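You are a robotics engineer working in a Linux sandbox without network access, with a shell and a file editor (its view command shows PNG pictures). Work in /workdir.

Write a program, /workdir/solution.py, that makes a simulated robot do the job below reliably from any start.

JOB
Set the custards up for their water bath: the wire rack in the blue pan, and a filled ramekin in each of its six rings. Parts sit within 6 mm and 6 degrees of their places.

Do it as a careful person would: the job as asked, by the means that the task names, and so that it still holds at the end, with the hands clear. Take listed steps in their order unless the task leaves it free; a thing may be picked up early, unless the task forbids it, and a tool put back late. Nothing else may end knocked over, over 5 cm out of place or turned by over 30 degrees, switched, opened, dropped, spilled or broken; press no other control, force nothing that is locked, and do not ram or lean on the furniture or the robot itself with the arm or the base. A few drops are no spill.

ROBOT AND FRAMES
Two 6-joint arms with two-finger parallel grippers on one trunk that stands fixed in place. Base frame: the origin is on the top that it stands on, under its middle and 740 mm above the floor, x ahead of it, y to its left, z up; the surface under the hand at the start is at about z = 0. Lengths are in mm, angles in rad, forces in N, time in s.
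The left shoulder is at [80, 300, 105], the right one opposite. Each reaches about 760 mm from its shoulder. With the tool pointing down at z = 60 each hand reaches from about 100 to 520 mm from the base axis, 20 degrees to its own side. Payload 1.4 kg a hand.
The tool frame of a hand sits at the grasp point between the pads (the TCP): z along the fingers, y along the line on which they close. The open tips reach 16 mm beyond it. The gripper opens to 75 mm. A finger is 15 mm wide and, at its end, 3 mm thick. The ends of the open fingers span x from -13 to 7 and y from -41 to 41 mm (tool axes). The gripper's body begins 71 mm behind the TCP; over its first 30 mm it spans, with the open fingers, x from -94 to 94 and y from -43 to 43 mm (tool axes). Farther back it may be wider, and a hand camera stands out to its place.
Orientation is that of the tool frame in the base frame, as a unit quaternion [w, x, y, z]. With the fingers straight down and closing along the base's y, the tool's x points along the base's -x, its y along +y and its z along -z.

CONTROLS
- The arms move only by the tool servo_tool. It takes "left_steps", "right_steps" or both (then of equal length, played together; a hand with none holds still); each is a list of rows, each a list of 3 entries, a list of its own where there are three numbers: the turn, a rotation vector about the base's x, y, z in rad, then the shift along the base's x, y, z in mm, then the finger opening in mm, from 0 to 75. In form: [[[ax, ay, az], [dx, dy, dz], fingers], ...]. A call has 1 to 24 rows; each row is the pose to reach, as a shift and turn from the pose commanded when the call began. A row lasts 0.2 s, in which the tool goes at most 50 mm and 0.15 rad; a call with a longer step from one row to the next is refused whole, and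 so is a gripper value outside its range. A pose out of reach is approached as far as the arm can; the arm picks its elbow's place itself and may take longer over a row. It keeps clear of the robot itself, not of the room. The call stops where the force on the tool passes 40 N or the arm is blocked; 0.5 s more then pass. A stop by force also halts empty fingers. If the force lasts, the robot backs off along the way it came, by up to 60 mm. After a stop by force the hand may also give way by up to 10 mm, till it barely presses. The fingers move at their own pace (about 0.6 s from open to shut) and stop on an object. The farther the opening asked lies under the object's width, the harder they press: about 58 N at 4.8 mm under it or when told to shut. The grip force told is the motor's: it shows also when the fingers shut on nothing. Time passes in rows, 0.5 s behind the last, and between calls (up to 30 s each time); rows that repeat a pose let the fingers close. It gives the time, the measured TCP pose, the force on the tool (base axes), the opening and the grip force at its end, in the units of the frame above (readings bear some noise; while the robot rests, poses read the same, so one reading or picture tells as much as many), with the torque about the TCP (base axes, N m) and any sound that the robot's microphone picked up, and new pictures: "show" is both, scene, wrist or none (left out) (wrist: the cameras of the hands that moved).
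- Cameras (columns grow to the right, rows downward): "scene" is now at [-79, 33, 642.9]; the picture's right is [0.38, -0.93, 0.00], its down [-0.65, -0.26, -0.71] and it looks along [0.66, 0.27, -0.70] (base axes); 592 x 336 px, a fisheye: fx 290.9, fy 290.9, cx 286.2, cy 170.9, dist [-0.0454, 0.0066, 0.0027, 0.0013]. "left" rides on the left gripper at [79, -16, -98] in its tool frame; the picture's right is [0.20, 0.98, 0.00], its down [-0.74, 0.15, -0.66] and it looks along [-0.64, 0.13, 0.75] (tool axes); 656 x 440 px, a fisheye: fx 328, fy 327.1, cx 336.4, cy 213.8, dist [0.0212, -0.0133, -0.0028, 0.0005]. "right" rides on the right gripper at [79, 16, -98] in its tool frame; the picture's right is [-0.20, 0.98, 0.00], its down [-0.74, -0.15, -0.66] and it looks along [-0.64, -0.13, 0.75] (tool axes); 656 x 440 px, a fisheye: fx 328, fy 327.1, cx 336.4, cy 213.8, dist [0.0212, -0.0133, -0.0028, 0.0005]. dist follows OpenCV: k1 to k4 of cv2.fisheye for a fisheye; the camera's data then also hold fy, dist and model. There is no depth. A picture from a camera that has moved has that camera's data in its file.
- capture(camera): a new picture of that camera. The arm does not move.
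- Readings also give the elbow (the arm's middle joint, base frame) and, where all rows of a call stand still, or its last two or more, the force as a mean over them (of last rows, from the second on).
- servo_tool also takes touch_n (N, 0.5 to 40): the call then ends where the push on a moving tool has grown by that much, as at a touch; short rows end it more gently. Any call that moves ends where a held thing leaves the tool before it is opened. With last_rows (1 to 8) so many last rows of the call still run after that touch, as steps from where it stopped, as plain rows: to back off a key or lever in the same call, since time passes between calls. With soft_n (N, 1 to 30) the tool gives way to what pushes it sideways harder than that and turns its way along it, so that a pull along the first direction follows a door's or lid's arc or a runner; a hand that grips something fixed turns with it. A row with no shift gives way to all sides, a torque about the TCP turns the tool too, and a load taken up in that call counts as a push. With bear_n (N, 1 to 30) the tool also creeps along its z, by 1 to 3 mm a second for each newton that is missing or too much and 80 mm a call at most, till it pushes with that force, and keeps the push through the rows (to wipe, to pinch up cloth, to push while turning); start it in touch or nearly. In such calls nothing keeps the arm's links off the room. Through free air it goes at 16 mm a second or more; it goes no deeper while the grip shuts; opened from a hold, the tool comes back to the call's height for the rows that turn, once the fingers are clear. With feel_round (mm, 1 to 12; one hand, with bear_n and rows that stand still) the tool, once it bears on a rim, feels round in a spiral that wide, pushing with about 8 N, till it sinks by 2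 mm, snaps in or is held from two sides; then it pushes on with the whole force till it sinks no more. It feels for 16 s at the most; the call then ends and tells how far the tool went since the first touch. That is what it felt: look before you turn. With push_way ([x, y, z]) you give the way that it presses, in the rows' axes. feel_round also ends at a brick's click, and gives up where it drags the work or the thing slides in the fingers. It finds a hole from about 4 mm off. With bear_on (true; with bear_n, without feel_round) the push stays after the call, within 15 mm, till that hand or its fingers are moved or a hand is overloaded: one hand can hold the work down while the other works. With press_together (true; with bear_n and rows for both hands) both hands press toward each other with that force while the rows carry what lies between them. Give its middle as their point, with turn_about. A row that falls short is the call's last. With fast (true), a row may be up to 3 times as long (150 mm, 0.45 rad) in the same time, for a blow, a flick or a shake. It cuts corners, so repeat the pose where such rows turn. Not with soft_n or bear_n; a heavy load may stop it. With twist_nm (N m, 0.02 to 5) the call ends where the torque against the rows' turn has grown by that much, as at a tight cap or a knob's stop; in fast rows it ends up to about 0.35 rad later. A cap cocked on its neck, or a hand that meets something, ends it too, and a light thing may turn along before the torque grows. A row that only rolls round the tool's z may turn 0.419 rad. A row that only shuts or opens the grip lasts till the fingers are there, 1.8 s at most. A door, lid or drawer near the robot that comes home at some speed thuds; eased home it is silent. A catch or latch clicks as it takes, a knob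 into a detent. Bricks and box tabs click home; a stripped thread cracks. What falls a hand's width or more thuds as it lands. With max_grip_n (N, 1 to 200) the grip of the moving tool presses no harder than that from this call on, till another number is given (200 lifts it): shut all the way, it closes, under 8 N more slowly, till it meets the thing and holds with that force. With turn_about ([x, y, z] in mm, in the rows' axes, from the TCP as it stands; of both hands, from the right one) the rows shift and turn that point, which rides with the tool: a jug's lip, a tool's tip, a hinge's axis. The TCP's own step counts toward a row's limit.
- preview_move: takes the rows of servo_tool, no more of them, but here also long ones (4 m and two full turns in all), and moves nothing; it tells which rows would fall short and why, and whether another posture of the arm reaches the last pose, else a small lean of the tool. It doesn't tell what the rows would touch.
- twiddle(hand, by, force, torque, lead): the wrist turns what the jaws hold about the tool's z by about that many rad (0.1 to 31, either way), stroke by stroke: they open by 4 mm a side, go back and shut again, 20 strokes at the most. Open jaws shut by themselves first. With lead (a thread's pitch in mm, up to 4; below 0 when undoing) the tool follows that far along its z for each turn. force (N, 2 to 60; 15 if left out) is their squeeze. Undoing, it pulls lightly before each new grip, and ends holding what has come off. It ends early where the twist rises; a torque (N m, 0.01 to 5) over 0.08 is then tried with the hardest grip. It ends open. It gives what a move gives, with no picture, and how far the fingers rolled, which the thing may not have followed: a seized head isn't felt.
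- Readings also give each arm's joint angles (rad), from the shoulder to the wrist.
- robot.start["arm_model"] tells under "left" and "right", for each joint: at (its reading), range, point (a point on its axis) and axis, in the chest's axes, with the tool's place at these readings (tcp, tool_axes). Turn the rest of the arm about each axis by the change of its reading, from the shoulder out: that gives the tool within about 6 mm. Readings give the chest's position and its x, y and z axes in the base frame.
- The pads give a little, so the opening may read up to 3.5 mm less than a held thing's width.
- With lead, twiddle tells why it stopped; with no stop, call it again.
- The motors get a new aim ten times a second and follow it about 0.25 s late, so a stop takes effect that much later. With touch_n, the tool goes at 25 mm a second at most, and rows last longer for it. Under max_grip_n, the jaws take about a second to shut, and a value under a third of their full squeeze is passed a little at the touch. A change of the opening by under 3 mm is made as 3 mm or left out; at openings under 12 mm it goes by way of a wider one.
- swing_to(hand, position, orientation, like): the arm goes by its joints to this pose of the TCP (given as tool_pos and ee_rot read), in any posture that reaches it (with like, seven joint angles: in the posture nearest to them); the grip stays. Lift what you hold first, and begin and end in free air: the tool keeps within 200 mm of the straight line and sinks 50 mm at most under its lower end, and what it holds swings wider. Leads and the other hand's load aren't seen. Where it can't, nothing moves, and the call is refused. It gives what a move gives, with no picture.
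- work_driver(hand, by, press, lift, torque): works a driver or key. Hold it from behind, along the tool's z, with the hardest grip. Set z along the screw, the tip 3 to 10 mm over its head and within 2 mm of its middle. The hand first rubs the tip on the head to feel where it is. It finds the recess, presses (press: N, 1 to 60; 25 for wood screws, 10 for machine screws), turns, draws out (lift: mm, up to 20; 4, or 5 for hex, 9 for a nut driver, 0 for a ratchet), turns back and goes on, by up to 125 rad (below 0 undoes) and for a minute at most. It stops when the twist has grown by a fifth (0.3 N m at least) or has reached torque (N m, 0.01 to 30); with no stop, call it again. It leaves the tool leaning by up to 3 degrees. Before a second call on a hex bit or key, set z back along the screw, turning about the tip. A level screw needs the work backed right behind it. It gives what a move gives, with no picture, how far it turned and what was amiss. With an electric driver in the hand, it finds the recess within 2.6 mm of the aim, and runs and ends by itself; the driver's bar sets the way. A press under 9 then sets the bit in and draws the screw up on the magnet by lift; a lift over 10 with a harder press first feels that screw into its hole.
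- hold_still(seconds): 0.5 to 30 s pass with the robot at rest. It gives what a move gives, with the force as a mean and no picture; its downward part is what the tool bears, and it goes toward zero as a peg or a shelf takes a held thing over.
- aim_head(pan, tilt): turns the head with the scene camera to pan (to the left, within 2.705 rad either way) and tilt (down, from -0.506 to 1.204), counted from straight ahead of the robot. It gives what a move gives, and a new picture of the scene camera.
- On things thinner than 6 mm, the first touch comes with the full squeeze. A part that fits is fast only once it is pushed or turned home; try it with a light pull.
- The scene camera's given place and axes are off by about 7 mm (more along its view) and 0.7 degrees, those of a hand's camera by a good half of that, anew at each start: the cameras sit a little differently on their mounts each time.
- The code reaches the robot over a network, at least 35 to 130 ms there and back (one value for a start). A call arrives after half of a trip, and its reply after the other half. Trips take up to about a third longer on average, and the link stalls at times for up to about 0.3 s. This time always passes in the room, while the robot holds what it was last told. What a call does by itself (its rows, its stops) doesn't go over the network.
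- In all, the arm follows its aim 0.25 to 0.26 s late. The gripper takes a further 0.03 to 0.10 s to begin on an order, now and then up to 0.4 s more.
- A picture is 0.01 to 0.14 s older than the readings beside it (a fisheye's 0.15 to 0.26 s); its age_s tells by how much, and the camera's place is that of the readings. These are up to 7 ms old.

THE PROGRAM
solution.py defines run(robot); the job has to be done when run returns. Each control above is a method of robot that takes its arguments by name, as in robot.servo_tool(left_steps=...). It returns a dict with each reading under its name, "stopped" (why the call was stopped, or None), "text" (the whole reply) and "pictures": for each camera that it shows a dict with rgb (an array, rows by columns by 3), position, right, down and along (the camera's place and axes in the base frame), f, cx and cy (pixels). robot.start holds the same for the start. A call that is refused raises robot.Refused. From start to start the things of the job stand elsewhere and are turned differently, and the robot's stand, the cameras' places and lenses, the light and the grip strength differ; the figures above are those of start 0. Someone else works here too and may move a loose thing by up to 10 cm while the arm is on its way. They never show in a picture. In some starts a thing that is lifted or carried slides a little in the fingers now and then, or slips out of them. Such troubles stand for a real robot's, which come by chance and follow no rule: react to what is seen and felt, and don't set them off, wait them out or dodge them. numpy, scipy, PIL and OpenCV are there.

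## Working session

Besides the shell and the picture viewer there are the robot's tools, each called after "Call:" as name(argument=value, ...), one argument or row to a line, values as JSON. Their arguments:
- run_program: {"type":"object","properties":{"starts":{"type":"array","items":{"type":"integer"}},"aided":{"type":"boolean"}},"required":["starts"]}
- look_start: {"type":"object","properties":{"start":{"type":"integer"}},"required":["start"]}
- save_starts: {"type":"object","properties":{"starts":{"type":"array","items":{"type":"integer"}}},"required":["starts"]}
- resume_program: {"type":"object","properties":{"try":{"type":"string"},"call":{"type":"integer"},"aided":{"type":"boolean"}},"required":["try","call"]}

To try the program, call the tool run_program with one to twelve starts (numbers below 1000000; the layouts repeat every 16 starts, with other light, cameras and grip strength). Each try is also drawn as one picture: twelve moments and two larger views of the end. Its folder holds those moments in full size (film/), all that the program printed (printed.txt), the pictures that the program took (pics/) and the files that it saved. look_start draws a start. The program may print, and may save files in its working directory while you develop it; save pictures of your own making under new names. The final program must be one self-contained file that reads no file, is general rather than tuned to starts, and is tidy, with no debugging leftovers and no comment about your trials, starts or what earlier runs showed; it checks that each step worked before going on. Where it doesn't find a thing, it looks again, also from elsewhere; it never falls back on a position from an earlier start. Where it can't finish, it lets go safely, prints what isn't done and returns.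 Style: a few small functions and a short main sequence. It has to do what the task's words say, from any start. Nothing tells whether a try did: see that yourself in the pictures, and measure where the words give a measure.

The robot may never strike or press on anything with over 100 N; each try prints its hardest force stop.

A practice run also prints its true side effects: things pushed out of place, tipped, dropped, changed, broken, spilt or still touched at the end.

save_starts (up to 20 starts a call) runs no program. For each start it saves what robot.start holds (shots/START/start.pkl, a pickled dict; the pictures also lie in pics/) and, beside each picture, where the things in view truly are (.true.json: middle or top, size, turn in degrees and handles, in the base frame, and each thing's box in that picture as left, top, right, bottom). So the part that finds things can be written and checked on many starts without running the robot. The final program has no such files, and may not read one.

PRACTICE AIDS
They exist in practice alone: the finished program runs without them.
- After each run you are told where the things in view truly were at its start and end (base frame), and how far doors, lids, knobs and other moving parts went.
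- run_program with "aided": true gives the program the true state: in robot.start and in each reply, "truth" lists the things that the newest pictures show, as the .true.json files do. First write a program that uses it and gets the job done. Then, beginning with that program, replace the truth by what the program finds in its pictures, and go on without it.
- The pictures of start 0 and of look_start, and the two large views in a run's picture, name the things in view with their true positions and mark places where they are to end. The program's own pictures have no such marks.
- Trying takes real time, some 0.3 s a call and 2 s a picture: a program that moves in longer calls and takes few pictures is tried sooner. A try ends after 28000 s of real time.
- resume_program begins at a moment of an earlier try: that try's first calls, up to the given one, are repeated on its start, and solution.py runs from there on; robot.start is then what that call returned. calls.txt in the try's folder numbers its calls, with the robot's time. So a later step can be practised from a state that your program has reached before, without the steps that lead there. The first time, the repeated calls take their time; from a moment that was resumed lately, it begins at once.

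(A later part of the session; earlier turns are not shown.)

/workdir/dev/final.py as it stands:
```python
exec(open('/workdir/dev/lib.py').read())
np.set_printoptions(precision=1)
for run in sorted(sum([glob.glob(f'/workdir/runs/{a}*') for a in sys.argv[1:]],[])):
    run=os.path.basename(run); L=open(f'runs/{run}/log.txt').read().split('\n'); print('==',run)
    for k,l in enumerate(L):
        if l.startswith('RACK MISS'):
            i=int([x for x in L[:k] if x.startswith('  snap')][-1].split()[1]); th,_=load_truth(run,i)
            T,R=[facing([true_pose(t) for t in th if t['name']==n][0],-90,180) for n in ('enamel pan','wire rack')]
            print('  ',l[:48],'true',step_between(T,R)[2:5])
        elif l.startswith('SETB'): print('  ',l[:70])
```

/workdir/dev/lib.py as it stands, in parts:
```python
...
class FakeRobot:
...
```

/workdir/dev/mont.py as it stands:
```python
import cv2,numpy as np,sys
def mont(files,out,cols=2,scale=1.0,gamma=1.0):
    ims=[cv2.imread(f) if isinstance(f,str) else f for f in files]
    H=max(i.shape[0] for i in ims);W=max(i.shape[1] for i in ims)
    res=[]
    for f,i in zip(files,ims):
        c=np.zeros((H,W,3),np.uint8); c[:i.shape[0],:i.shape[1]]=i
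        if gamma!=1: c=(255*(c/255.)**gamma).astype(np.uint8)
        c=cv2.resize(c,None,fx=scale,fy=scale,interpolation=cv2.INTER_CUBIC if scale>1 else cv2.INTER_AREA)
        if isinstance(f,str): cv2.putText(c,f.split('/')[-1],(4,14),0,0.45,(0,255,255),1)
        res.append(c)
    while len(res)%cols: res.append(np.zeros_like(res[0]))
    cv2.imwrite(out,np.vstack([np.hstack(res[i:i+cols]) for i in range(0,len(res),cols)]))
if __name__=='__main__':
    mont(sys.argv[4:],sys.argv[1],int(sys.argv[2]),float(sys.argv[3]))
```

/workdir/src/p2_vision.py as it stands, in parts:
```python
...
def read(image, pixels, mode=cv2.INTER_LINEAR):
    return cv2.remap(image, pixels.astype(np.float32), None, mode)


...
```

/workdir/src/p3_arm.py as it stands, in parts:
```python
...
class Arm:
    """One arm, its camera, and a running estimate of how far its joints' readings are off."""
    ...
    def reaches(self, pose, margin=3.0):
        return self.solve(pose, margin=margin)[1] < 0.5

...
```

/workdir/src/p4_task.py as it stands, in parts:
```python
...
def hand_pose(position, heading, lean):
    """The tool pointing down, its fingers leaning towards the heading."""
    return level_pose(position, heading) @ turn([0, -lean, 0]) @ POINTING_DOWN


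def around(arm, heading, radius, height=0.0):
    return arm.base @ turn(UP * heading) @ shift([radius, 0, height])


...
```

```bash
cd /workdir; python3 dev/final.py 024; grep -B9 "SETBACK" runs/024_start18/log.txt | cut -c1-150 | head -90
```

```text
== 024_start16
   RACK MISS 1.0 [-0.  -0.   0.5  0.9 -4.3  3.3] 0. true [ 1.  1. -4.]
   SETBACK 99.8 the rack does not sit in the middle of the pan
   RACK MISS 1.0 [-0.  -0.   0.4  1.2 -4.3  3.3] 0. true [ 1.  1. -4.]
   RACK MISS 0.99 [-0.  -0.   0.8  1.1 -0.7  3.3] 0 true [ 1.  1. -1.]
   SETBACK 206.5 cannot see the ramekin
== 024_start17
   RACK MISS 0.98 [-0.  -0.  -0.  -1.4 -2.4  3.2] 0 true [-1. -2. -3.]
   SETBACK 199.0 stopped in row 8 (right hand): the held thing left the t
== 024_start18
   SETBACK 68.6 stopped in row 10 (left hand): the held thing left the to
   SETBACK 104.0 cannot find the rack
   SETBACK 133.8 cannot see the rack
   SETBACK 171.5 cannot see the rack
   RACK MISS 0.99 [-0.  -0.   0.1 -0.8 -2.4  3.2] 0 true [-0. -1. -2.]
   SETBACK 857.6 the hand cannot get at the ramekin
== 024_start19
   RACK MISS 1.0 [-0.  -0.  -0.2  1.1 -2.3  3.2] 0. true [-0.  0. -2.]
   SETBACK 153.8 stopped in row 6 (left hand): the held thing left the to
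   SETBACK 332.0 the ramekin has been moved
== 024_start20
   RACK MISS 0.99 [-0.  -0.   0.2 -1.2 -3.2  3.1] 0 true [ 0. -2. -3.]
   SETBACK 97.2 the rack does not sit in the middle of the pan
   RACK MISS 0.98 [-0.  -0.   0.2 -1.2 -3.3  3.1] 0 true [ 0. -2. -3.]
   RACK MISS 1.0 [-0.  -0.  -0.  -0.5 -5.2  3.1] 0. true [ 0. -1. -5.]
   SETBACK 163.1 the rack does not sit in the middle of the pan
   RACK MISS 1.0 [-0.  -0.  -0.  -0.5 -5.3  3.1] 0. true [ 0. -1. -5.]
   RACK MISS 1.0 [-0.  -0.   0.1 -1.1 -1.5  3.1] 0. true [ 0. -2. -2.]
   SETBACK 501.5 cannot see the ramekin
== 024_start21
   RACK MISS 0.98 [-0.  -0.  -0.3 -2.  -3.   3.2] 1 true [-0. -2. -3.]
   SETBACK 99.4 the rack does not sit in the middle of the pan
   RACK MISS 0.99 [ 0.  -0.  -0.3 -2.1 -2.9  3.2] 1 true [-0. -2. -3.]
   RACK MISS 0.99 [-0.  -0.  -0.3 -1.7 -2.4  3.2] 1 true [-0. -1. -2.]
   SETBACK 342.0 a thing lies out of reach
   SETBACK 356.9 a thing lies out of reach
   SETBACK 371.0 a thing lies out of reach
   SETBACK 385.6 a thing lies out of reach
   SETBACK 400.4 a thing lies out of reach
   SETBACK 414.6 a thing lies out of reach
== 024_start22
   RACK MISS 1.0 [-0.  -0.   0.3 -2.2 -2.2  3.1] 1. true [ 0. -2. -2.]
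   SETBACK 99.3 the rack does not sit in the middle of the pan
   RACK MISS 1.0 [-0.  -0.   0.3 -2.2 -2.1  3.1] 1. true [ 0. -2. -2.]
== 024_start23
   RACK MISS 0.98 [-0.  -0.  -0.3 -0.5 -1.1  3.2] 0 true [ 0. -1. -1.]
   SETBACK 548.8 stopped in row 7 (left hand): the held thing left the to
== 024_start25
   RACK MISS 0.98 [-0.  -0.   0.3  1.8 -2.9  3.1] 0 true [ 1.  2. -3.]
   SETBACK 98.6 the rack does not sit in the middle of the pan
   RACK MISS 1.0 [-0.  -0.   0.3  1.6 -2.9  3.2] 0. true [ 1.  2. -3.]
== 024_start31
   RACK MISS 0.99 [-0.  -0.   0.2  2.2 -2.   3.2] 0 true [-0.  1. -2.]
   SETBACK 519.3 stopped in row 6 (left hand): the held thing left the to
   SETBACK 560.2 stopped in row 5 (left hand): the held thing left the to
    . l t 54.3 n 4 at [441.9 550.5  22.8] miss [-0.  -0.2  0.1  0.8  0.  -0. ] F [3.6, 2.0, 1.7] w 26.5  
    . l t 56.7 n 9 at [445.3 549.1  67.6] miss [ -1.    1.2   0.1  -2.4  -1.5 -12.4] F [-4.1, -3.1, -5.7] w 26.5  
  snap 9 rack
rack 0.88 178 [446.1 548.9  66.9   1.1   0.8  -0.1] d [ 0.2 -0.1  0.3  0.8 -0.2 -0.7]
    . l t 60.5 n 9 at [311.9 549.4  81.5] miss [-0.5  0.2  0.1  0.1  0.7  1.5] F [3.3, 1.8, -3.6] w 26.5  
    . l t 64.7 n 18 at [311.9 547.6  78.8] miss [-1.9 -0.5  0.3 -0.3 -0.6 -1.6] F [1.2, 0.4, -3.9] w 26.5  
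  snap 10 rack
rack 0.91 185 [311.9 547.8  78.9  -0.7   1.6 -60.2] d [ 0.3 -0.1 -0.1 -0.   0.3  0.1]
    . l t 68.6 n 11 at [316.  374.2  90.4] miss [ 0.4 -1.8  0.9  3.2 10.4 11.4] F [0.6, 2.1, 0.7] w 0.0 stopped in row 10 (left hand): the held thing 
SETBACK 68.6 stopped in row 10 (left hand): the held thing left the tool; the commanded pose is now the measured one
--
    . l t 93.2 n 13 at [428.9 335.8 147.3] miss [-0.4  0.4  0.5  0.4  3.5 -2.8] F [2.8, 0.7, 1.2] w 0.0  
  snap 15 find rack
find rack 0.64 152 [312.6 433.6  32.6   1.   10.8 -81.1]
    . l t 98.1 n 9 at [378.2 115.3 151. ] miss [ 0.  -0.2 -0.1 -2.2  0.2  1. ] F [7.9, -4.4, 3.0] w 0.0  
  snap 16 find rack
find rack 0.29 126 [505.5 262.2   2.3   1.7   2.2 -44.4]
    . l t 102.9 n 8 at [244.6 -20.  152.9] miss [-0.1 -0.3  0.1 -0.3  0.3  2.9] F [-1.5, 3.0, -2.0] w 0.0  
  snap 17 find rack
find rack 0.27 118 [407.3  71.   20.5  -0.3  -2.2  37.9]
SETBACK 104.0 cannot find the rack
--
CREPT [ 0.  -0.   0.1  0.1  0.5  0. ]
   search pan 0.73 94 -> 0.79 76
  snap 21 pan
pan 0.73 94 [367.3 239.3  -1.2   0.4   0.2 -89.1] d [ -0.2   0.4  -0.7 -10.6  -0.9  -1.2]
    . l t 127.3 n 4 at [320.9 240.3 151.1] miss [-0.2 -0.3 -0.2 -0.7 -1.3  0.5] F [1.5, 0.5, -0.3] w 45.7  
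    . l t 132.7 n 24 at [307.9 432.9 110.3] miss [ -4.7  -0.8   0.6  -1.  -22.4  13.8] F [0.6, -5.0, 7.5] w 45.7  
   search rack 0.17 44 -> 0.23 77
  snap 22 rack
rack 0.17 44 [304.8 436.5  38.7  -0.5  16.6 -82.9] d [-4.  -0.3  0.7 -3.  -0.9  2.2]
SETBACK 133.8 cannot see the rack
--
pan 1.0 128 [368.2 239.6  -0.    0.3   0.3 -89.2] d [-0.3  0.3 -0.8 -9.4 -0.7 -0. ]
    . l t 157.2 n 16 at [342.  102.3  90.6] miss [ 0.2 -0.1  0.7  1.9  1.1  0.6] F [-1.2, 1.3, -0.1] w 45.7  
  snap 26 pan
pan 1.0 68 [369.4 239.5  -0.4   0.4   0.2 -88.9] d [ 0.1  0.1  0.3  1.2 -0.1 -0.4]
    . l t 159.9 n 4 at [342.  102.3  90.6] miss [ 0.  0. -0.  0.  0.  0.] F [-1.1, 1.1, -0.2] w 45.7  
    . l t 170.4 n 46 at [330.3 506.2  79.4] miss [-13.6  -5.1  -2.4  20.6 -70.3  17.4] F [4.4, -18.2, 6.8] w 45.0  
   search rack 0.15 50 -> 0.28 96
  snap 27 rack
rack 0.28 96 [270.7 582.4  -1.3   0.2  -1.6  88.4] d [  1.6  -0.5  -1.6 -38.6  -0.5   0.5]
SETBACK 171.5 cannot see the rack
--
    . r t 881.2 n 9 at [ 488.7 -152.6   65.3] miss [ -2.    6.7  -0.4 -28.8  -8.8  -3. ] F [-9.2, -2.4, -1.0] w 28.3  
CREPT [-0.1  0.2 -0.  -0.3 -0.1 -1.1]
   search ramekin 0.71 62 -> 0.95 89
  snap 170 ramekin
ramekin 0.95 89 [ 535.  -129.1   45.7    1.2    0.6  -23.6] d [ -1.1  -9.7   0.1  -1.6 -22.5  -7.6]
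    . r t 885.3 n 10 at [ 496.8 -160.4   59.9] miss [  1.1   3.6   1.1 -16.9   5.6   6.9] F [0.6, 1.1, 4.4] w 28.3  
    . r t 886.7 n 4 at [ 511.3 -163.6   59.7] miss [ 0.5 -0.9  0.1  2.6  0.7  5.5] F [-6.3, -2.3, 3.5] w 28.3  
    . r t 888.1 n 4 at [ 511.4 -163.9   59.1] miss [ 0.5 -0.2  0.3 -1.6  1.3  4.8] F [-0.5, 0.6, 8.0] w 28.1  
    . r t 889.6 n 4 at [ 511.4 -164.2   57.7] miss [ 0.3 -0.   0.2 -1.6  1.1  3.5] F [-3.4, 0.3, 8.5] w 28.1  
SETBACK 857.6 the hand cannot get at the ramekin
```

```bash
cd /workdir; cat dev/lib.py dev/tail.py dev/v.py; for s in 16 20; do grep -B7 "SETBACK.*cannot see" runs/024_start$s/log.txt | cut -c1-150; done
```

```text
import sys,pickle,json,glob
sys.path.insert(0,'/workdir/dev')
for f in sorted(glob.glob('/workdir/src/p*.py')): exec(compile(open(f).read(),f,'exec'))
from mont import mont
np.set_printoptions(suppress=True,linewidth=200,precision=2)
def read_pose(st,h):
    q=st[h+'_ee_rot']; P=shift(st[h+'_tool_pos']); P[:3,:3]=Rotation.from_quat([*q[1:],q[0]]).as_matrix(); return P
def overlay(view,items,sc=1,mask=True):
    im=(255*(view.rgb[:,:,::-1]/255)**.75).astype(np.uint8)
    if mask: im[view.clear==0]//=2
    im=cv2.resize(im,None,fx=sc,fy=sc,interpolation=cv2.INTER_CUBIC)
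    for outline,pose,*col in items:
        for p in outline(apply(inverse(pose),view.eye)):
            for u in (view.pixels(apply(pose,p.points))+.5)*sc-.5: cv2.circle(im,(int(round(u[0])),int(round(u[1]))),1,col[0] if col else (0,255,0) if p.probe is not custard_probe else (255,0,0),-1)
    return im
def truth0(s):
    th={}
    for c in ['scene','left','right']:
        for t in json.load(open(f'/workdir/shots/{s}/pics/000_{c}.true.json'))['things']: th[(t['name'],tuple(t['centre']))]=t
    return list(th.values())

def note(*a): print(*[round(float(x),2) if isinstance(x,(float,np.floating)) else x for x in a])
def snap(*a): pass
def p6(P): return np.r_[P[:3,3],np.degrees(P[:2,2]),bearing(P[:3,0])]
def load_view(run,i):
    tag,rgb,pose,focal,centre,lens,clear,poses=pickle.load(open(f'/workdir/runs/{run}/v{i:03d}.pkl','rb'))
    v=View(dict(rgb=cv2.imdecode(rgb,1),f=focal[0],fy=focal[1],cx=centre[0],cy=centre[1],dist=lens[:4][::-1]),pose); v.clear=cv2.imdecode(clear,0); return v,poses
import os
def tag_of(run,i): return pickle.load(open(f'/workdir/runs/{run}/v{i:03d}.pkl','rb'))[0]
def n_views(run): return len(glob.glob(f'/workdir/runs/{run}/v*.pkl'))
def load_truth(run,i):
    t=pickle.load(open(f'/workdir/runs/{run}/t{i:03d}.pkl','rb'))
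    things=t['truth']
    if isinstance(things,dict): things=things.get('things',things)
    return things,t
def true_pose(t):
    c=np.array(t['centre'],float)
    dz={'enamel pan':-25,'wire rack':-47.3,'filled ramekin':24.5}[t['name']]
    return level_pose(c+UP*dz,t['yaw'])
class FakeRobot:
    def __init__(self,s): self.start=pickle.load(open(f'/workdir/shots/{s%16}/start.pkl','rb'))
def arm_at(run,i,side):
    s=int(run.split('start')[1]); arm=Arm(FakeRobot(s),side); th,t=load_truth(run,i)
    tool,held,mount,width,joints,errors=t['arms'][side]
    arm.held,arm.mount,arm.errors=held,mount,errors; arm.reading=dict(arm.reading)
    j=np.zeros(7); j[JOINTS]=np.radians(joints); arm.reading[side+'_joint angles']=j; arm.reading[side+'_grip_width']=width
    return arm


import pickle as _pk
np.set_printoptions(suppress=True, linewidth=200, precision=1)
_LOG = open("log.txt", "w"); _N = [0]; _VIEWS = []
def note(*a):
    print(*[round(float(x), 2) if isinstance(x, (float, np.floating)) else x for x in a], file=_LOG, flush=True)
def p6(P):
    return np.r_[P[:3, 3], np.degrees(P[:2, 2]), bearing(P[:3, 0])]
def snap(tag, view, items=()):
    im = (255 * (view.rgb[:, :, ::-1] / 255) ** .75).astype(np.uint8)
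    im[view.clear == 0] = im[view.clear == 0] * .6
    for outline, pose in items:
        for p in outline(apply(inverse(pose), view.eye)):
            if len(p.points):
                for u in view.pixels(apply(pose, p.points)):
                    if np.abs(u).max() < 2000: cv2.circle(im, (int(round(u[0])), int(round(u[1]))), 1, (0, 255, 0), -1)
    cv2.putText(im, f"{_N[0]} {tag}", (4, 14), 0, .5, (0, 255, 255), 1)
    cv2.imwrite(f"v{_N[0]:03d}.jpg", im, [1, 85]); note("  snap", _N[0], tag)
    _pk.dump((tag, cv2.imencode(".png", view.rgb)[1], view.pose, view.focal, view.centre, view.lens, cv2.imencode(".png", view.clear)[1], [p for o, p in items]), open(f"v{_N[0]:03d}.pkl", "wb"))
    _pk.dump(_TRUTH[0], open(f"t{_N[0]:03d}.pkl", "wb"))
    _N[0] += 1
_play = Arm.play
def _logged_play(self, path):
    try: _play(self, path)
    finally:
        r = self.reading
        extra = [l[:160] for l in r["text"].split("\n") if any(w in l for w in ("reach", "sound", "heard", "slip", "meet", "thud"))]
        note("    .", self.side[0], "t", r["time_s"], "n", len(path), "at", self.load[:3, 3], "miss", step_between(self.chain(path[-1])[0], self.chain(self.joints)[0]), "F", r[self.side + "_contact_force"], "w", self.width, r["stopped"] or "", extra or "")
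Arm.play = _logged_play

_TRUTH = [None]
class _Spy:
    def __init__(self, robot): self._r = robot
    def __getattr__(self, name):
        thing = getattr(self._r, name)
        if name not in ("capture", "aim_head"): return thing
        def call(**k):
            r = thing(**k); _TRUTH[0] = dict(truth=r.get("truth"), arms={a.side: (a.tool, a.held, a.mount, a.width, a.joints, a.errors) for a in _ARMS}, camera=k.get("camera", "scene")); return r
        return call
_ARMS = []
_init = Arm.__init__
def _spied_init(self, robot, side): _init(self, robot, side); _ARMS.append(self)
Arm.__init__ = _spied_init
_SETBACKS = [0]; _MAX_SETBACKS = 7
_note = note
def note(*a):
    _note(*a)
    if a and isinstance(a[0], str) and a[0] == "SETBACK":
        _SETBACKS[0] += 1
        if _SETBACKS[0] >= _MAX_SETBACKS: raise SystemExit("too many setbacks")
_run = run
def run(robot): _run(_Spy(robot))
import sys; sys.path.insert(0,'/workdir/dev')
from mont import *
run,cols,scale=sys.argv[1],int(sys.argv[2]),float(sys.argv[3])
mont([cv2.imread(f'/workdir/runs/{run}/v{int(i):03d}.jpg') for i in sys.argv[4:]],'/workdir/pics/a.png',cols,scale)
  snap 34 cups
   pinch -1 12 12.0 -0.0
    . l t 203.6 n 4 at [144.9  57.9 148.6] miss [-0.   0.   0.1 -0.3 -0.1 -0. ] F [0.0, 1.0, -1.0] w 27.6  
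    . l t 205.4 n 6 at [133.6  19.  100.7] miss [-0.   0.3 -0.   1.7 -0.8  3. ] F [1.5, -0.8, 0.4] w 27.6  
   search ramekin 0.08 10 -> 0.12 14
  snap 35 ramekin
ramekin 0.08 10 [165.2  39.2  46.7   1.    0.4 -67.3] d [ 0.1  0.2 -0.  -6.8  6.9 -4.3]
SETBACK 206.5 cannot see the ramekin
   pinch 1 12 19.5 0.01
   pinch 1 17 18.88 0.01
    . l t 498.4 n 4 at [142.1  97.3 150.5] miss [-0.   0.   0.1 -0.1 -0.   0. ] F [1.2, -0.9, 2.2] w 27.5  
    . l t 500.4 n 7 at [189.3  92.8  95.3] miss [ 0.5 -0.3 -0.1 -1.4  0.8  0.4] F [0.9, -1.6, 0.0] w 27.5  
   search ramekin 0.1 12 -> 0.15 16
  snap 94 ramekin
ramekin 0.1 12 [158.6  72.5  53.8   0.6   0.6 -68. ] d [-0.2 -0.2  0.   6.2  1.1  3.8]
SETBACK 501.5 cannot see the ramekin
```

```bash
cd /workdir; sed -n '/t 68.6/,/RACK MISS/p' runs/024_start18/log.txt | cut -c1-140 | grep -v "^  snap" | head -90; python3 dev/v.py 024_start18 3 0.8 12 13 19 20 22 24 27 28 29
```

```text
    . l t 68.6 n 11 at [316.  374.2  90.4] miss [ 0.4 -1.8  0.9  3.2 10.4 11.4] F [0.6, 2.1, 0.7] w 0.0 stopped in row 10 (left hand): the h
SETBACK 68.6 stopped in row 10 (left hand): the held thing left the tool; the commanded pose is now the measured one
    . l t 70.2 n 5 at [315.4 380.4 149.2] miss [-0.  -0.2 -0.   0.5 -0.6 -0.8] F [-6.2, -0.7, -4.7] w 0.0  
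    . l t 75.1 n 21 at [243.2 482.6 150.2] miss [-0.6 -0.2 -0.5 -0.6 -1.3  0.2] F [-0.6, -1.6, -1.4] w 0.0  
head pan 0.99 203 [378.4 240.3   0.2   1.   -0.7 -88.3]
    . l t 79.2 n 8 at [414.  529.2 152.5] miss [ 0.4 -0.2  0.6 -0.9  2.5  2.6] F [-4.4, -1.5, -3.1] w 0.0  
find rack 0.89 89 [310.5 431.8  34.6   1.   12.1 -82.5]
    . l t 83.1 n 5 at [345.5 536.7 145.6] miss [-0.1  0.3 -0.4  2.2 -1.3 -4.4] F [-0.7, -2.1, -0.4] w 0.0  
CREPT [ 0.1 -0.1  0.  -0.1 -0.1  0.7]
find rack 0.77 162 [311.7 431.8  32.2  -2.7  13.1 -83. ]
    . l t 87.6 n 8 at [187.  646.9 151.5] miss [ 0.3 -0.   0.1  0.6 -0.8  1.6] F [0.6, 1.6, 1.3] w 0.0  
find rack 0.73 53 [253.1 479.1   8.4  -2.6   6.9   6.2]
    . l t 93.2 n 13 at [428.9 335.8 147.3] miss [-0.4  0.4  0.5  0.4  3.5 -2.8] F [2.8, 0.7, 1.2] w 0.0  
find rack 0.64 152 [312.6 433.6  32.6   1.   10.8 -81.1]
    . l t 98.1 n 9 at [378.2 115.3 151. ] miss [ 0.  -0.2 -0.1 -2.2  0.2  1. ] F [7.9, -4.4, 3.0] w 0.0  
find rack 0.29 126 [505.5 262.2   2.3   1.7   2.2 -44.4]
    . l t 102.9 n 8 at [244.6 -20.  152.9] miss [-0.1 -0.3  0.1 -0.3  0.3  2.9] F [-1.5, 3.0, -2.0] w 0.0  
find rack 0.27 118 [407.3  71.   20.5  -0.3  -2.2  37.9]
SETBACK 104.0 cannot find the rack
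    . l t 109.9 n 19 at [244.4 480.4 148. ] miss [-0.5  0.3 -0.5  0.7 -3.6 -2. ] F [1.4, 0.3, 0.4] w 0.0  
head pan 0.98 202 [377.9 240.2   0.7   1.1  -0.6 -88.3]
    . l t 114.1 n 8 at [413.8 529.3 152.4] miss [ 0.3 -0.5  0.4 -1.1  2.6  2.5] F [-4.1, -2.6, -2.8] w 0.0  
find rack 0.82 89 [314.2 439.7  15.3   0.8   6.9 -81.9]
    . l t 118.3 n 5 at [344.3 535.4 145.8] miss [-0.4  0.6 -0.4  1.  -2.5 -4.3] F [1.6, -0.7, -0.6] w 0.0  
find rack 0.9 201 [307.8 437.4  36.5  -0.   12.8 -83.6]
    . l t 123.5 n 11 at [321.5 241.1 150.6] miss [ 0.3  0.1  0.4 -1.4  2.5  0.6] F [3.1, 0.5, 2.1] w 0.0  
CREPT [ 0.  -0.   0.1  0.1  0.5  0. ]
   search pan 0.73 94 -> 0.79 76
pan 0.73 94 [367.3 239.3  -1.2   0.4   0.2 -89.1] d [ -0.2   0.4  -0.7 -10.6  -0.9  -1.2]
    . l t 127.3 n 4 at [320.9 240.3 151.1] miss [-0.2 -0.3 -0.2 -0.7 -1.3  0.5] F [1.5, 0.5, -0.3] w 45.7  
    . l t 132.7 n 24 at [307.9 432.9 110.3] miss [ -4.7  -0.8   0.6  -1.  -22.4  13.8] F [0.6, -5.0, 7.5] w 45.7  
   search rack 0.17 44 -> 0.23 77
rack 0.17 44 [304.8 436.5  38.7  -0.5  16.6 -82.9] d [-4.  -0.3  0.7 -3.  -0.9  2.2]
SETBACK 133.8 cannot see the rack
    . l t 137.0 n 5 at [309.9 451.1 126.9] miss [  3.9   1.7  -0.7   1.   20.6 -15.6] F [-0.1, 0.0, -0.7] w 45.7  
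    . l t 138.5 n 4 at [311.1 452.  148.6] miss [ 0.1 -0.5 -0.1  1.1  1.5  0.8] F [0.0, -0.1, -2.0] w 45.7  
    . l t 143.3 n 21 at [245.4 483.  151.7] miss [-0.6  0.5  0.1  1.7 -0.9  1.6] F [2.3, 1.4, 1.5] w 45.7  
head pan 1.0 206 [377.5 240.3   1.7   1.1  -0.7 -88.4]
    . l t 147.2 n 6 at [280.4 422.8 149.5] miss [ 0.5 -0.3  0.4 -1.2 -0.  -0.4] F [-1.2, -0.3, -0.9] w 45.7  
find rack 0.81 327 [309.3 583.   -1.8   0.7   0.   90. ]
    . l t 152.0 n 8 at [320.5 241.2 151.4] miss [ 0.   0.1 -0.3 -2.1  2.5  1.4] F [0.4, 0.7, 1.7] w 45.7  
pan 1.0 128 [368.2 239.6  -0.    0.3   0.3 -89.2] d [-0.3  0.3 -0.8 -9.4 -0.7 -0. ]
    . l t 157.2 n 16 at [342.  102.3  90.6] miss [ 0.2 -0.1  0.7  1.9  1.1  0.6] F [-1.2, 1.3, -0.1] w 45.7  
pan 1.0 68 [369.4 239.5  -0.4   0.4   0.2 -88.9] d [ 0.1  0.1  0.3  1.2 -0.1 -0.4]
    . l t 159.9 n 4 at [342.  102.3  90.6] miss [ 0.  0. -0.  0.  0.  0.] F [-1.1, 1.1, -0.2] w 45.7  
    . l t 170.4 n 46 at [330.3 506.2  79.4] miss [-13.6  -5.1  -2.4  20.6 -70.3  17.4] F [4.4, -18.2, 6.8] w 45.0  
   search rack 0.15 50 -> 0.28 96
rack 0.28 96 [270.7 582.4  -1.3   0.2  -1.6  88.4] d [  1.6  -0.5  -1.6 -38.6  -0.5   0.5]
SETBACK 171.5 cannot see the rack
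    . l t 174.9 n 6 at [310.6 571.8 129.7] miss [ 13.3   4.6   1.7 -19.8  66.2 -19.3] F [-1.4, -2.5, -1.6] w 45.7  
    . l t 176.3 n 4 at [310.4 571.6 151.1] miss [ 0.1 -0.1  0.  -0.1 -0.2  1.1] F [-2.5, -3.4, -2.4] w 45.7  
    . l t 178.8 n 9 at [242.7 486.2 148.3] miss [ 0.2  0.4  0.4 -1.   2.2 -1.7] F [2.7, 1.4, 0.9] w 45.7  
head pan 1.0 206 [378.4 240.4   0.2   1.1  -0.7 -88.4]
    . l t 182.7 n 6 at [289.2 560.6 150.5] miss [ 0.5 -0.2 -0.7 -0.2  0.2  0.5] F [-2.5, -3.1, -2.4] w 45.7  
CREPT [ 0.1 -0.1  0.  -0.1 -0.1  0.6]
find rack 0.84 339 [272.9 683.5   1.7   0.4  -0.3  85.3]
    . l t 188.4 n 12 at [322.6 238.6 148.7] miss [-0.5  0.5  0.5 -0.8 -0.2 -1.4] F [2.4, 0.4, 0.9] w 45.7  
pan 1.0 127 [367.5 239.6  -0.6   0.5   0.2 -89.1] d [ -0.2   0.5  -0.7 -10.9  -0.9  -0.6]
    . l t 193.6 n 16 at [341.1 103.2  92.5] miss [-0.  -0.3  0.3  1.5  2.1  2.5] F [-2.1, 1.6, -0.4] w 45.7  
pan 1.0 70 [368.6 240.   -0.4   0.5   0.2 -88.8] d [0.  0.  0.3 1.2 0.4 0.2]
    . l t 196.3 n 4 at [341.1 103.2  92.5] miss [-0. -0. -0.  0.  0.  0.] F [-1.6, 1.4, -0.2] w 45.7  
    . l t 206.6 n 45 at [274.  672.8  63.7] miss [ 0.5 -0.3 -1.4  1.3 -3.6 -0.7] F [-1.8, -3.5, -2.5] w 45.7  
rack 0.89 239 [259.5 679.9   2.6   0.2  -0.9  81.9] d [  0.6  -0.1  -3.5 -13.4  -3.6   0.9]
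    . l t 210.0 n 7 at [258.7 673.5  27.4] miss [-0.4  0.4  0.9  0.1  0.7 -1.9] F [1.3, 2.4, 0.4] w 45.7  
rack 0.88 206 [259.4 679.9   2.8   0.5  -1.   82. ] d [ 0.1  0.3  0.2 -0.1 -0.   0.2]
    . l t 212.8 n 4 at [257.9 672.6  24.5] miss [-0.3  0.1 -0.2 -0.8 -0.3 -1. ] F [1.5, 2.4, -0.4] w 45.7  
    . l t 214.4 n 4 at [258.3 672.3  24. ] miss [ 0.1 -0.2 -0.   0.4 -0.3 -0.5] F [1.4, 2.2, -0.1] w 26.6  
    . l t 216.9 n 9 at [256.3 677.7  72. ] miss [-0.9  1.   0.1 -2.8 -1.9 -8. ] F [-4.9, -9.9, -7.5] w 26.6  
CREPT [ 0.1 -0.   0.1 -0.1  0.1  0.8]
rack 0.83 170 [255.9 678.   72.3   1.1   0.8  82.3] d [-0.   0.1  0.1 -0.3  0.1 -0.5]
    . l t 219.7 n 4 at [256.1 678.   74.1] miss [-1.   0.6  0.1  0.4  0.3 -5.9] F [1.8, 1.8, -4.7] w 26.6  
    . l t 227.0 n 33 at [255.5 676.4  80.6] miss [-3.6 -0.5  7.6 -1.3 -1.  -0.2] F [0.6, 2.9, -2.7] w 26.6  ['left hand out of reach, approa
rack 0.89 184 [255.5 676.6  80.9  -0.4   3.8 -34.9] d [-0.2  0.1 -0.3 -0.   0.3  0.3]
    . l t 232.2 n 16 at [309.9 362.8  85.4] miss [-0.3 -0.5 -0.4 -2.  -1.2  5.7] F [2.6, 2.3, -3.2] w 26.6  
rack 0.85 176 [309.9 363.1  85.3   0.1   0.2 -89.1] d [ 0.3  0.1  0.1  0.   0.3 -0.1]
    . l t 236.0 n 9 at [365.9 242.9  78.6] miss [ 0.5  0.4 -0.3 -2.6  2.8 -1.3] F [-1.7, 0.6, -5.2] w 26.6  
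rack 0.87 180 [365.9 243.   78.8   0.2  -0.4 -89.2] d [-0.1 -0.1  0.   0.1  0.1  0.2]
    . l t 239.0 n 5 at [371.1 239.3  65.1] miss [ 0.3 -0.3 -0.   2.4 -0.8  3.5] F [1.1, 1.1, -4.0] w 26.6  
    . l t 240.4 n 4 at [369.3 240.4  60.3] miss [ 0.3  0.   0.1 -0.1  0.5 -2.3] F [1.9, 0.2, -3.7] w 26.6  
rack 0.84 177 [369.1 240.3  60.2   0.2  -0.2 -88.8] d [-0.1  0.2 -0.  -0.2 -0.1 -0.1]
HOVER pan 0.96 67 [369.5 240.   -0.2   0.5  -0.2 -88.8] [ 0.4 -0.   0.1  0.9  0.   0.2]
    . l t 243.7 n 6 at [368.7 240.5  34.3] miss [-0.2 -0.2  0.2 -0.8  0.6  2.9] F [-4.1, 0.4, -3.9] w 26.6  
    . l t 245.1 n 4 at [367.8 239.5  30.2] miss [-0.   0.4 -0.1 -1.4 -0.7 -2.1] F [-1.5, 0.8, -3.5] w 26.6  
    . l t 246.5 n 4 at [369.3 239.5  29.8] miss [ 0.   0.  -0.   0.4 -0.4 -1.2] F [0.8, -0.6, -4.9] w 26.6  
    . l t 248.0 n 4 at [368.8 239.6  29.8] miss [ 0.   0.2 -0.  -0.6 -0.2 -1.1] F [-0.5, 0.4, -3.9] w 26.6  
    . l t 249.4 n 4 at [371.4 240.2  23.9] miss [-0.1 -0.2  0.2  1.8  0.3  4.1] F [-0.2, -0.7, -3.1] w 26.6  
    . l t 250.8 n 4 at [369.6 240.1  14.1] miss [-0.1 -0.3  0.1 -0.1  0.1  0.2] F [0.1, 0.0, -2.9] w 26.6  
    . l t 252.2 n 4 at [369.2 239.7   8.2] miss [ 0.2  0.  -0.3 -0.2 -0.4  0.5] F [0.1, 0.0, -2.5] w 26.6  
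    . l t 253.7 n 4 at [369.3 239.5   4.2] miss [-0.2  0.  -0.1 -0.2 -0.4  0.9] F [0.8, -0.3, -1.6] w 26.6  
    . l t 255.1 n 4 at [369.2 240.2   2.2] miss [-0.2  0.   0.  -0.2  0.3  3. ] F [-0.3, -0.2, 1.6] w 26.6  
```

View /workdir/pics/a.png

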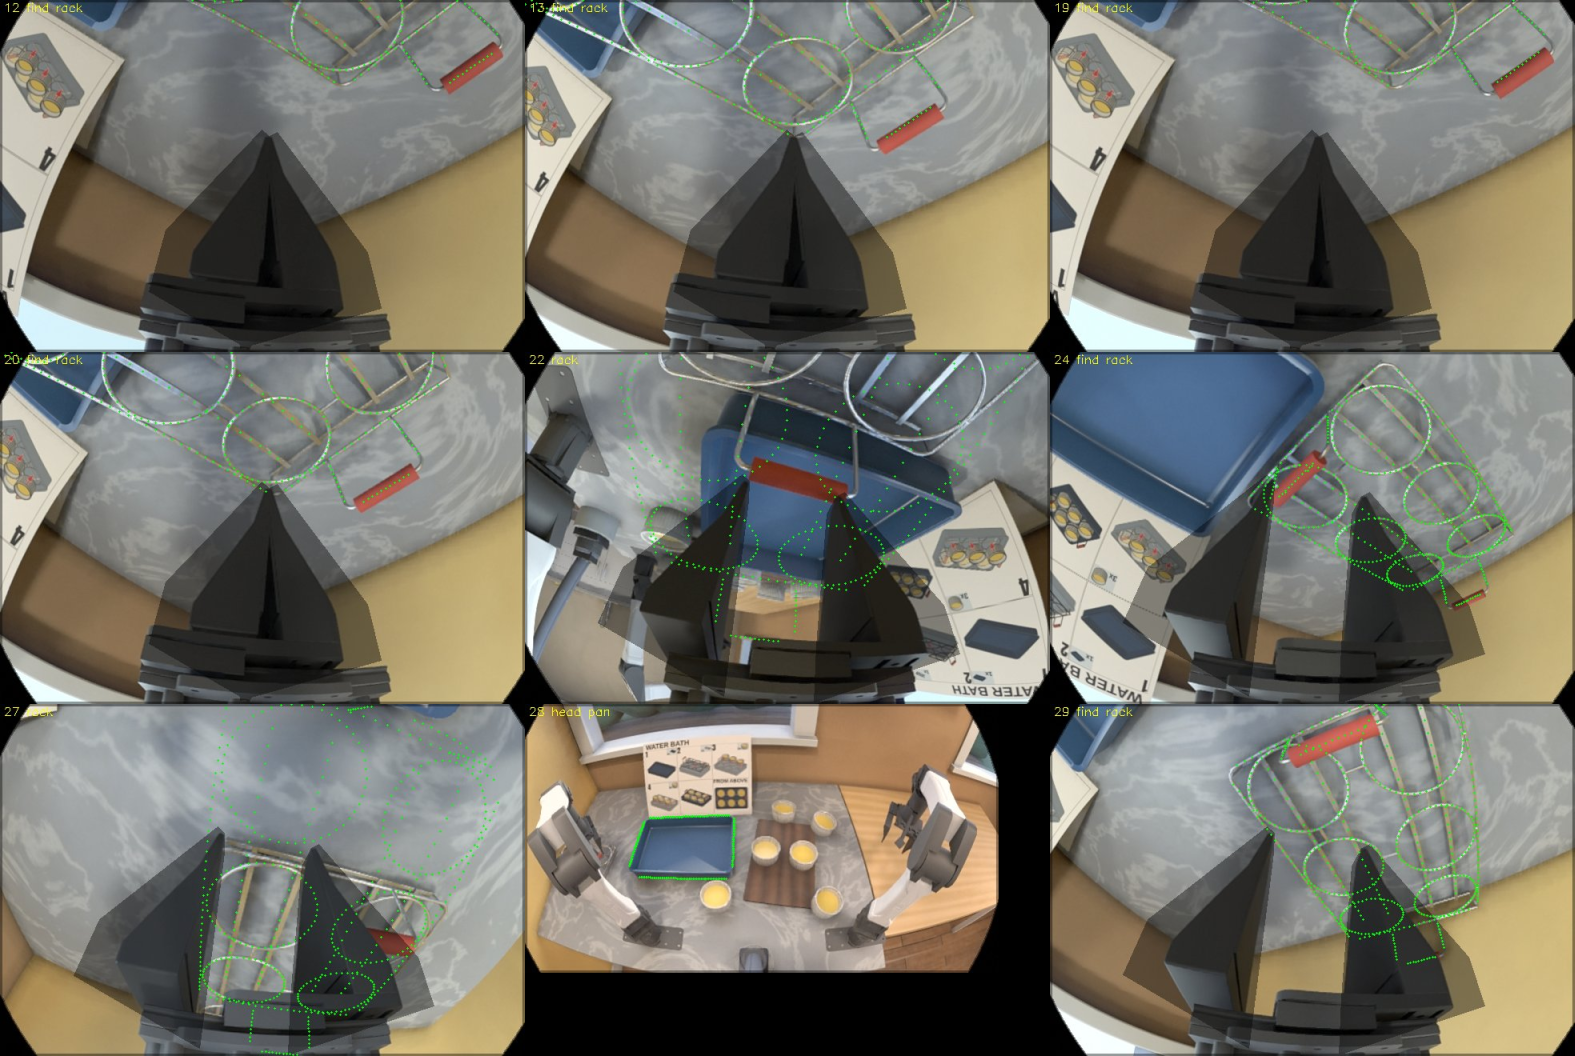

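```bash
cd /workdir; cat > dev/bias.py <<'E'
import sys,re,glob,os,numpy as np
np.set_printoptions(precision=1,suppress=True,linewidth=220)
num=lambda s:np.array([float(x) for x in re.findall(r'-?\d+\.?\d*',s)])
for run in sorted(sum([glob.glob(f'/workdir/runs/{a}*') for a in sys.argv[1:]],[])):
    L=open(run+'/log.txt').read().split('\n')
    for k,l in enumerate(L):
        if l.startswith('HOVER'):
            pan=num(l.split('[')[1])[:3]; out=[]
            for m in L[k+1:]:
                if m.startswith('RACK MISS'): out.append('=> '+str(num(m.split('[')[1])[3:5])); break
                if m.startswith('SETB'): break
                if m.startswith('    .') and float(m.split(' w ')[1].split()[0])<35:
                    p=num(m.split('at [')[1].split(']')[0])-pan
                    out.append('%.1f,%.1f@%.0f'%tuple(p))
            print(os.path.basename(run)[4:],' | '.join(out[-8:]))
E
python3 dev/bias.py 023 024
```

```text
start10 0.4,0.4@30 | 2.7,-1.3@24 | 0.2,0.2@13 | -0.7,0.4@8 | -0.9,-1.2@6 | -0.9,-0.7@3 | -0.8,-1.7@3 | => [-2.3 -3.2]
start10 -0.8,0.5@31 | 1.7,-0.2@24 | -0.8,0.4@12 | -0.3,-0.4@8 | -0.5,-0.3@5 | -0.8,-0.3@3 | -0.2,-0.4@3 | => [-1.5 -0.6]
start11 -1.0,0.0@30 | 1.7,-0.5@22 | 0.2,0.4@12 | -0.1,-0.5@7 | 0.1,-1.2@4 | -0.4,-1.3@2 | 0.0,-1.1@2 | => [ 0.8 -3.5]
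start11 -0.7,0.0@32 | -0.1,-0.3@22 | -0.6,-0.2@12 | 0.5,-0.2@7 | -0.1,-2.2@5 | 0.3,-2.0@3 | 0.0,-2.2@3 | => [ 2.  -2.5]
start12 -1.0,0.6@31 | 2.2,-0.5@24 | -0.4,0.3@13 | 0.4,0.1@9 | -1.1,-0.5@4 | -0.5,-0.1@3 | -0.6,0.0@2 | => [ 1.2 -0.5]
start13 0.5,-0.9@32 | -0.2,-0.1@23 | -0.7,0.0@11 | 0.3,1.1@7 | -0.3,-1.0@3 | -0.7,0.5@2 | => [-1.  -0.9]
start15 -0.3,0.5@32 | 0.2,-0.3@23 | -0.1,-0.2@12 | 0.8,0.0@8 | -0.4,-0.4@3 | -0.4,0.3@2 | -0.5,-1.0@2 | => [ 0.1 -3.4]
start8 0.5,0.4@32 | 0.3,0.0@22 | -0.9,-0.4@13 | -0.8,-0.1@6 | -0.3,-0.8@4 | 0.1,-0.9@3 | -0.4,-0.9@3 | => [-0.8 -1.9]
start9 -0.4,0.8@31 | 0.1,0.5@21 | -0.3,0.0@12 | 0.1,-1.1@6 | 1.5,-0.6@4 | 1.0,-0.4@3 | 1.2,-0.9@2 | => [ 2.9 -3.6]
start9 0.3,-0.6@31 | -0.2,0.2@22 | 1.5,0.5@13 | -1.3,0.1@7 | 1.3,0.1@4 | 1.1,0.2@3 | 1.2,-0.5@3 | => [2.3 0.5]
start16 -0.3,-0.8@31 | 0.0,0.2@22 | -0.8,0.1@13 | 0.3,0.4@6 | 1.7,-1.2@4 | 1.3,-1.7@3 | 1.2,-2.0@3 | => [ 0.9 -4.3]
start16 0.2,-0.6@31 | -0.2,-0.5@21 | -0.2,1.0@11 | -0.1,0.2@6 | 0.6,0.4@4 | 0.7,-1.7@2 | 0.5,-1.7@2 | => [ 1.1 -0.7]
start17 0.0,0.0@31 | 0.9,0.3@21 | -0.3,1.1@11 | -0.7,-0.3@6 | -0.3,-1.0@4 | 0.3,-1.1@3 | -0.6,-2.0@2 | => [-1.4 -2.4]
start18 -0.7,-0.4@30 | 1.9,0.2@24 | 0.1,0.1@14 | -0.3,-0.3@8 | -0.2,-0.5@4 | -0.3,0.2@2 | 0.1,-0.5@2 | => [-0.8 -2.4]
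start19 0.1,0.1@31 | 0.8,-0.6@23 | 0.7,0.1@14 | -0.2,0.4@8 | -0.9,0.5@3 | -0.6,-0.1@3 | -1.0,0.1@2 | => [ 1.1 -2.3]
start20 -0.6,-0.7@32 | -0.4,0.2@22 | 0.4,-0.3@11 | 0.8,1.7@7 | -1.0,-0.6@3 | -0.3,-1.5@3 | -0.8,-0.7@2 | => [-1.2 -3.2]
start20 0.0,-0.6@32 | -0.9,0.9@22 | -0.1,0.0@13 | 0.4,0.2@7 | 0.1,-2.2@4 | -0.3,-2.4@3 | 0.1,-1.5@2 | => [-0.5 -5.2]
start20 0.6,0.6@32 | 0.2,0.0@22 | 0.2,0.4@11 | -0.8,0.4@7 | -1.3,-1.6@4 | -0.4,-0.9@3 | -0.9,-0.1@2 | => [-1.1 -1.5]
start21 -1.1,-0.2@32 | 0.8,0.1@22 | -0.1,0.3@12 | -0.3,0.0@7 | 0.4,-0.7@5 | 0.6,-1.5@3 | 0.2,-2.0@2 | => [-2. -3.]
start21 -0.4,0.2@32 | -1.2,0.4@23 | 0.7,-0.5@14 | -0.3,-0.3@7 | 0.0,-0.2@4 | -0.2,-0.2@3 | 0.1,-0.3@2 | => [-1.7 -2.4]
start22 -0.8,0.7@32 | 1.1,-0.8@21 | -0.8,-0.6@12 | -0.8,0.0@6 | -0.9,-1.2@4 | -0.8,-1.9@3 | -0.2,-0.9@2 | => [-2.2 -2.2]
start23 0.0,0.2@31 | -0.2,0.2@22 | 0.2,0.0@12 | -0.9,-0.1@6 | -0.1,-0.4@3 | 0.2,-0.6@2 | 0.3,0.0@2 | => [-0.5 -1.1]
start25 -0.4,0.5@32 | 0.3,0.3@23 | 0.7,-0.4@13 | -0.3,0.7@8 | 0.2,-0.1@3 | -0.2,-0.6@2 | 0.3,-0.7@2 | => [ 1.8 -2.9]
start31 1.3,0.3@34 | -0.5,0.4@32 | 0.4,0.5@25 | 0.1,-0.4@14 | 0.3,-0.8@8 | 0.4,-0.1@4 | 0.8,-0.5@2 | => [ 2.2 -2. ]
```

```bash
cd /workdir; cat > dev/reach3.py <<'E'
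exec(open('/workdir/dev/lib.py').read())
arm=Arm(FakeRobot(0),'left')
for z in (150,165,175,185):
    row=[]
    for lean in (0,5,10,20,30,45):
        rs=[r for r in range(120,700,10) if arm.reaches(hand_pose(around(arm,0,r,z)[:3,3],0,lean))]
        row.append((lean,rs[0],rs[-1]) if rs else None)
    print(z,row)
    row=[]
    for lean in (5,10,20,30):
        rs=[r for r in range(120,700,10) if arm.reaches(hand_pose(around(arm,0,r,z)[:3,3],-90,lean))]
        row.append((lean,rs[0],rs[-1]) if rs else None)
    print('   sideways',row)
E
OMP_NUM_THREADS=1 python3 dev/reach3.py
```

```text
150 [(0, 140, 320), (5, 120, 370), (10, 120, 420), (20, 120, 480), (30, 120, 530), (45, 120, 610)]
   sideways [(5, 180, 360), (10, 180, 350), (20, 220, 330), None]
165 [(0, 190, 260), (5, 140, 340), (10, 120, 400), (20, 120, 470), (30, 120, 530), (45, 120, 600)]
   sideways [(5, 240, 300), (10, 260, 270), None, None]
175 [None, (5, 170, 320), (10, 140, 380), (20, 120, 460), (30, 120, 520), (45, 120, 590)]
   sideways [None, None, None, None]
185 [None, (5, 220, 270), (10, 160, 360), (20, 120, 450), (30, 120, 510), (45, 120, 590)]
   sideways [None, None, None, None]
```

```bash
cd /workdir; grep -n "snap 16[5-9]\|snap 17[0-6]" runs/024_start18/log.txt; sed -n '/snap 166/,/snap 177/p' runs/024_start18/log.txt | cut -c1-150; python3 dev/v.py 024_start18 3 0.8 167 168 169 170 174 175
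```

```text
723:  snap 165 cups
732:  snap 166 cups
739:  snap 167 cups
744:  snap 168 cups
749:  snap 169 ramekin
754:  snap 170 ramekin
765:  snap 171 rack
767:  snap 172 seated
773:  snap 173 cups
782:  snap 174 cups
786:  snap 175 cups
791:  snap 176 ramekin
  snap 166 cups
   cup? 1.0 132 [327.  348.3  52.1   0.7   0.4  -0. ]
   cup? 0.99 132 [327.4 238.3  52.7  -1.2  -0.   -0. ]
   cup? 0.85 109 [ 542.8 -111.    51.8    9.7    1.1   -1. ]
   cup? 0.94 124 [435.2 350.5  52.7  -1.4   0.1   0. ]
   cup? 0.92 121 [439.7 240.9  53.6   3.4  -0.6  -0. ]
   cup? 0.92 121 [442.  130.8  53.7   3.3  -0.6  -0. ]
  snap 167 cups
RELAY right [ 542.8 -111.    51.8    9.7    1.1   -1. ] [140.  85.  49.   0.   0.   0.]
    . r t 870.2 n 14 at [ 496.3 -129.8  152.6] miss [ 0.  -0.3 -0.4  0.1 -0.7  2.7] F [6.7, 2.5, 3.9] w 22.1  
CREPT [-0.   0.1 -0.   0.1  0.  -0.9]
   cup? 1.0 130 [ 534.  -105.6   51.5    9.9   -0.4    0. ]
  snap 168 cups
   pinch -1 17 22.62 -45.58
    . r t 873.8 n 4 at [ 495.2 -130.1  148.7] miss [-0.1  0.5  0.  -1.1 -0.3 -3.2] F [4.7, 1.2, 1.0] w 28.3  
    . r t 877.5 n 14 at [ 557.6 -132.   106.3] miss [ 2.6 -9.2  0.5 36.7 11.4  9.6] F [7.3, 4.2, -0.8] w 28.3  
CREPT [-0.2  0.4 -0.  -1.1 -0.7 -2. ]
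  snap 169 ramekin
ramekin 1.0 102 [ 536.7 -106.6   53.3   10.8   -0.5  -23.3] d [ 0.   0.9  0.   2.7 -1.   1.8]
    . r t 881.2 n 9 at [ 488.7 -152.6   65.3] miss [ -2.    6.7  -0.4 -28.8  -8.8  -3. ] F [-9.2, -2.4, -1.0] w 28.3  
CREPT [-0.1  0.2 -0.  -0.3 -0.1 -1.1]
   search ramekin 0.71 62 -> 0.95 89
  snap 170 ramekin
ramekin 0.95 89 [ 535.  -129.1   45.7    1.2    0.6  -23.6] d [ -1.1  -9.7   0.1  -1.6 -22.5  -7.6]
    . r t 885.3 n 10 at [ 496.8 -160.4   59.9] miss [  1.1   3.6   1.1 -16.9   5.6   6.9] F [0.6, 1.1, 4.4] w 28.3  
    . r t 886.7 n 4 at [ 511.3 -163.6   59.7] miss [ 0.5 -0.9  0.1  2.6  0.7  5.5] F [-6.3, -2.3, 3.5] w 28.3  
    . r t 888.1 n 4 at [ 511.4 -163.9   59.1] miss [ 0.5 -0.2  0.3 -1.6  1.3  4.8] F [-0.5, 0.6, 8.0] w 28.1  
    . r t 889.6 n 4 at [ 511.4 -164.2   57.7] miss [ 0.3 -0.   0.2 -1.6  1.1  3.5] F [-3.4, 0.3, 8.5] w 28.1  
SETBACK 857.6 the hand cannot get at the ramekin
    . r t 891.6 n 7 at [ 522.1 -174.1  129.1] miss [ -2.6  -1.1  -1.5  11.1  -9.8 -20.7] F [-10.7, -3.1, -5.8] w 28.3  
    . r t 893.0 n 4 at [ 523.  -173.8  149.9] miss [ 0.  -0.1 -0.   0.9  0.3 -0. ] F [-3.7, -1.6, -2.5] w 28.3  
    . r t 896.3 n 13 at [ 284.9 -430.7  148.2] miss [-0.3  0.8 -0.1 -0.1 -0.8 -1.9] F [2.6, 0.0, 1.8] w 28.3  
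    . l t 900.3 n 17 at [305.8 146.5 150.4] miss [-0.1 -0.5  0.7 -0.4  0.9  0.4] F [-1.1, 2.0, -0.7] w 22.1  
  snap 171 rack
rack 0.91 150 [367.8 238.    3.4   0.6   0.2 -88.7] d [ 0.2  0.2 -0.   0.1  0.6  0.2]
  snap 172 seated
RING 5 0.3 50 [-3.2  2.1  1.4] 0.46
   cup? 0.96 73 [316.3 235.6  59.9   1.9  -2.6   0.1]
   cup? 0.95 89 [424.1 131.5  60.3  -2.7   1.3   0. ]
   cup? 0.91 83 [423.5 130.9  62.5  -0.4  -0.5  -0. ]
   cup? 0.96 72 [314.6 236.6  62.2   1.2   0.2  -0. ]
  snap 173 cups
BARE 5 0.88 36
    . l t 906.7 n 17 at [244.  481.9 150.3] miss [-0.3  0.1 -1.1  0.3 -2.   0.2] F [1.3, 0.9, 0.9] w 22.1  
   cup? 0.98 129 [326.6 351.2  51.9   0.6   0.6  -0. ]
   cup? 0.86 112 [ 564.1 -132.7   52.4    1.8   -3.4    0.2]
   cup? 0.92 123 [326.3 240.1  53.5  -1.9  -0.4  -0. ]
   cup? 0.94 124 [434.6 352.9  52.7  -1.6  -0.9  -0. ]
   cup? 0.96 127 [439.5 243.8  53.4   3.5  -0.2   0. ]
   cup? 0.84 110 [440.5 131.5  54.7   2.6  -1.8  -0.2]
  snap 174 cups
RELAY right [ 564.1 -132.7   52.4    1.8   -3.4    0.2] [155.  85.  49.   0.   0.   0.]
    . r t 914.5 n 14 at [ 507.7 -153.8  153.4] miss [ 0.3 -0.7 -0.3  0.5 -2.3  3.6] F [-4.0, -1.9, -3.8] w 28.3  
   cup? 0.96 127 [ 560.5 -130.6   45.3    1.     1.    -0. ]
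  snap 175 cups
   pinch -1 17 25.75 -30.02
   pinch 1 17 24.5 30.0
    . r t 918.0 n 4 at [ 507.7 -153.8  153.4] miss [-0.  0. -0.  0.  0.  0.] F [-4.0, -1.8, -2.5] w 28.3  
    . r t 920.9 n 11 at [ 525.5 -104.4   90.2] miss [-0.1  0.1 -0.1 -0.8  0.8 -0.8] F [-6.1, -2.4, -2.3] w 28.3  
  snap 176 ramekin
ramekin 1.0 123 [ 561.6 -129.4   46.     0.5    0.7   48.7] d [ 0.3 -0.5  0.   1.1  1.2  0.7]
    . r t 924.0 n 6 at [ 526.4 -105.    48.9] miss [-0.6  1.   0.2 -0.2 -0.2 -6.9] F [4.0, 1.5, 1.4] w 28.3  
  snap 177 ramekin
```

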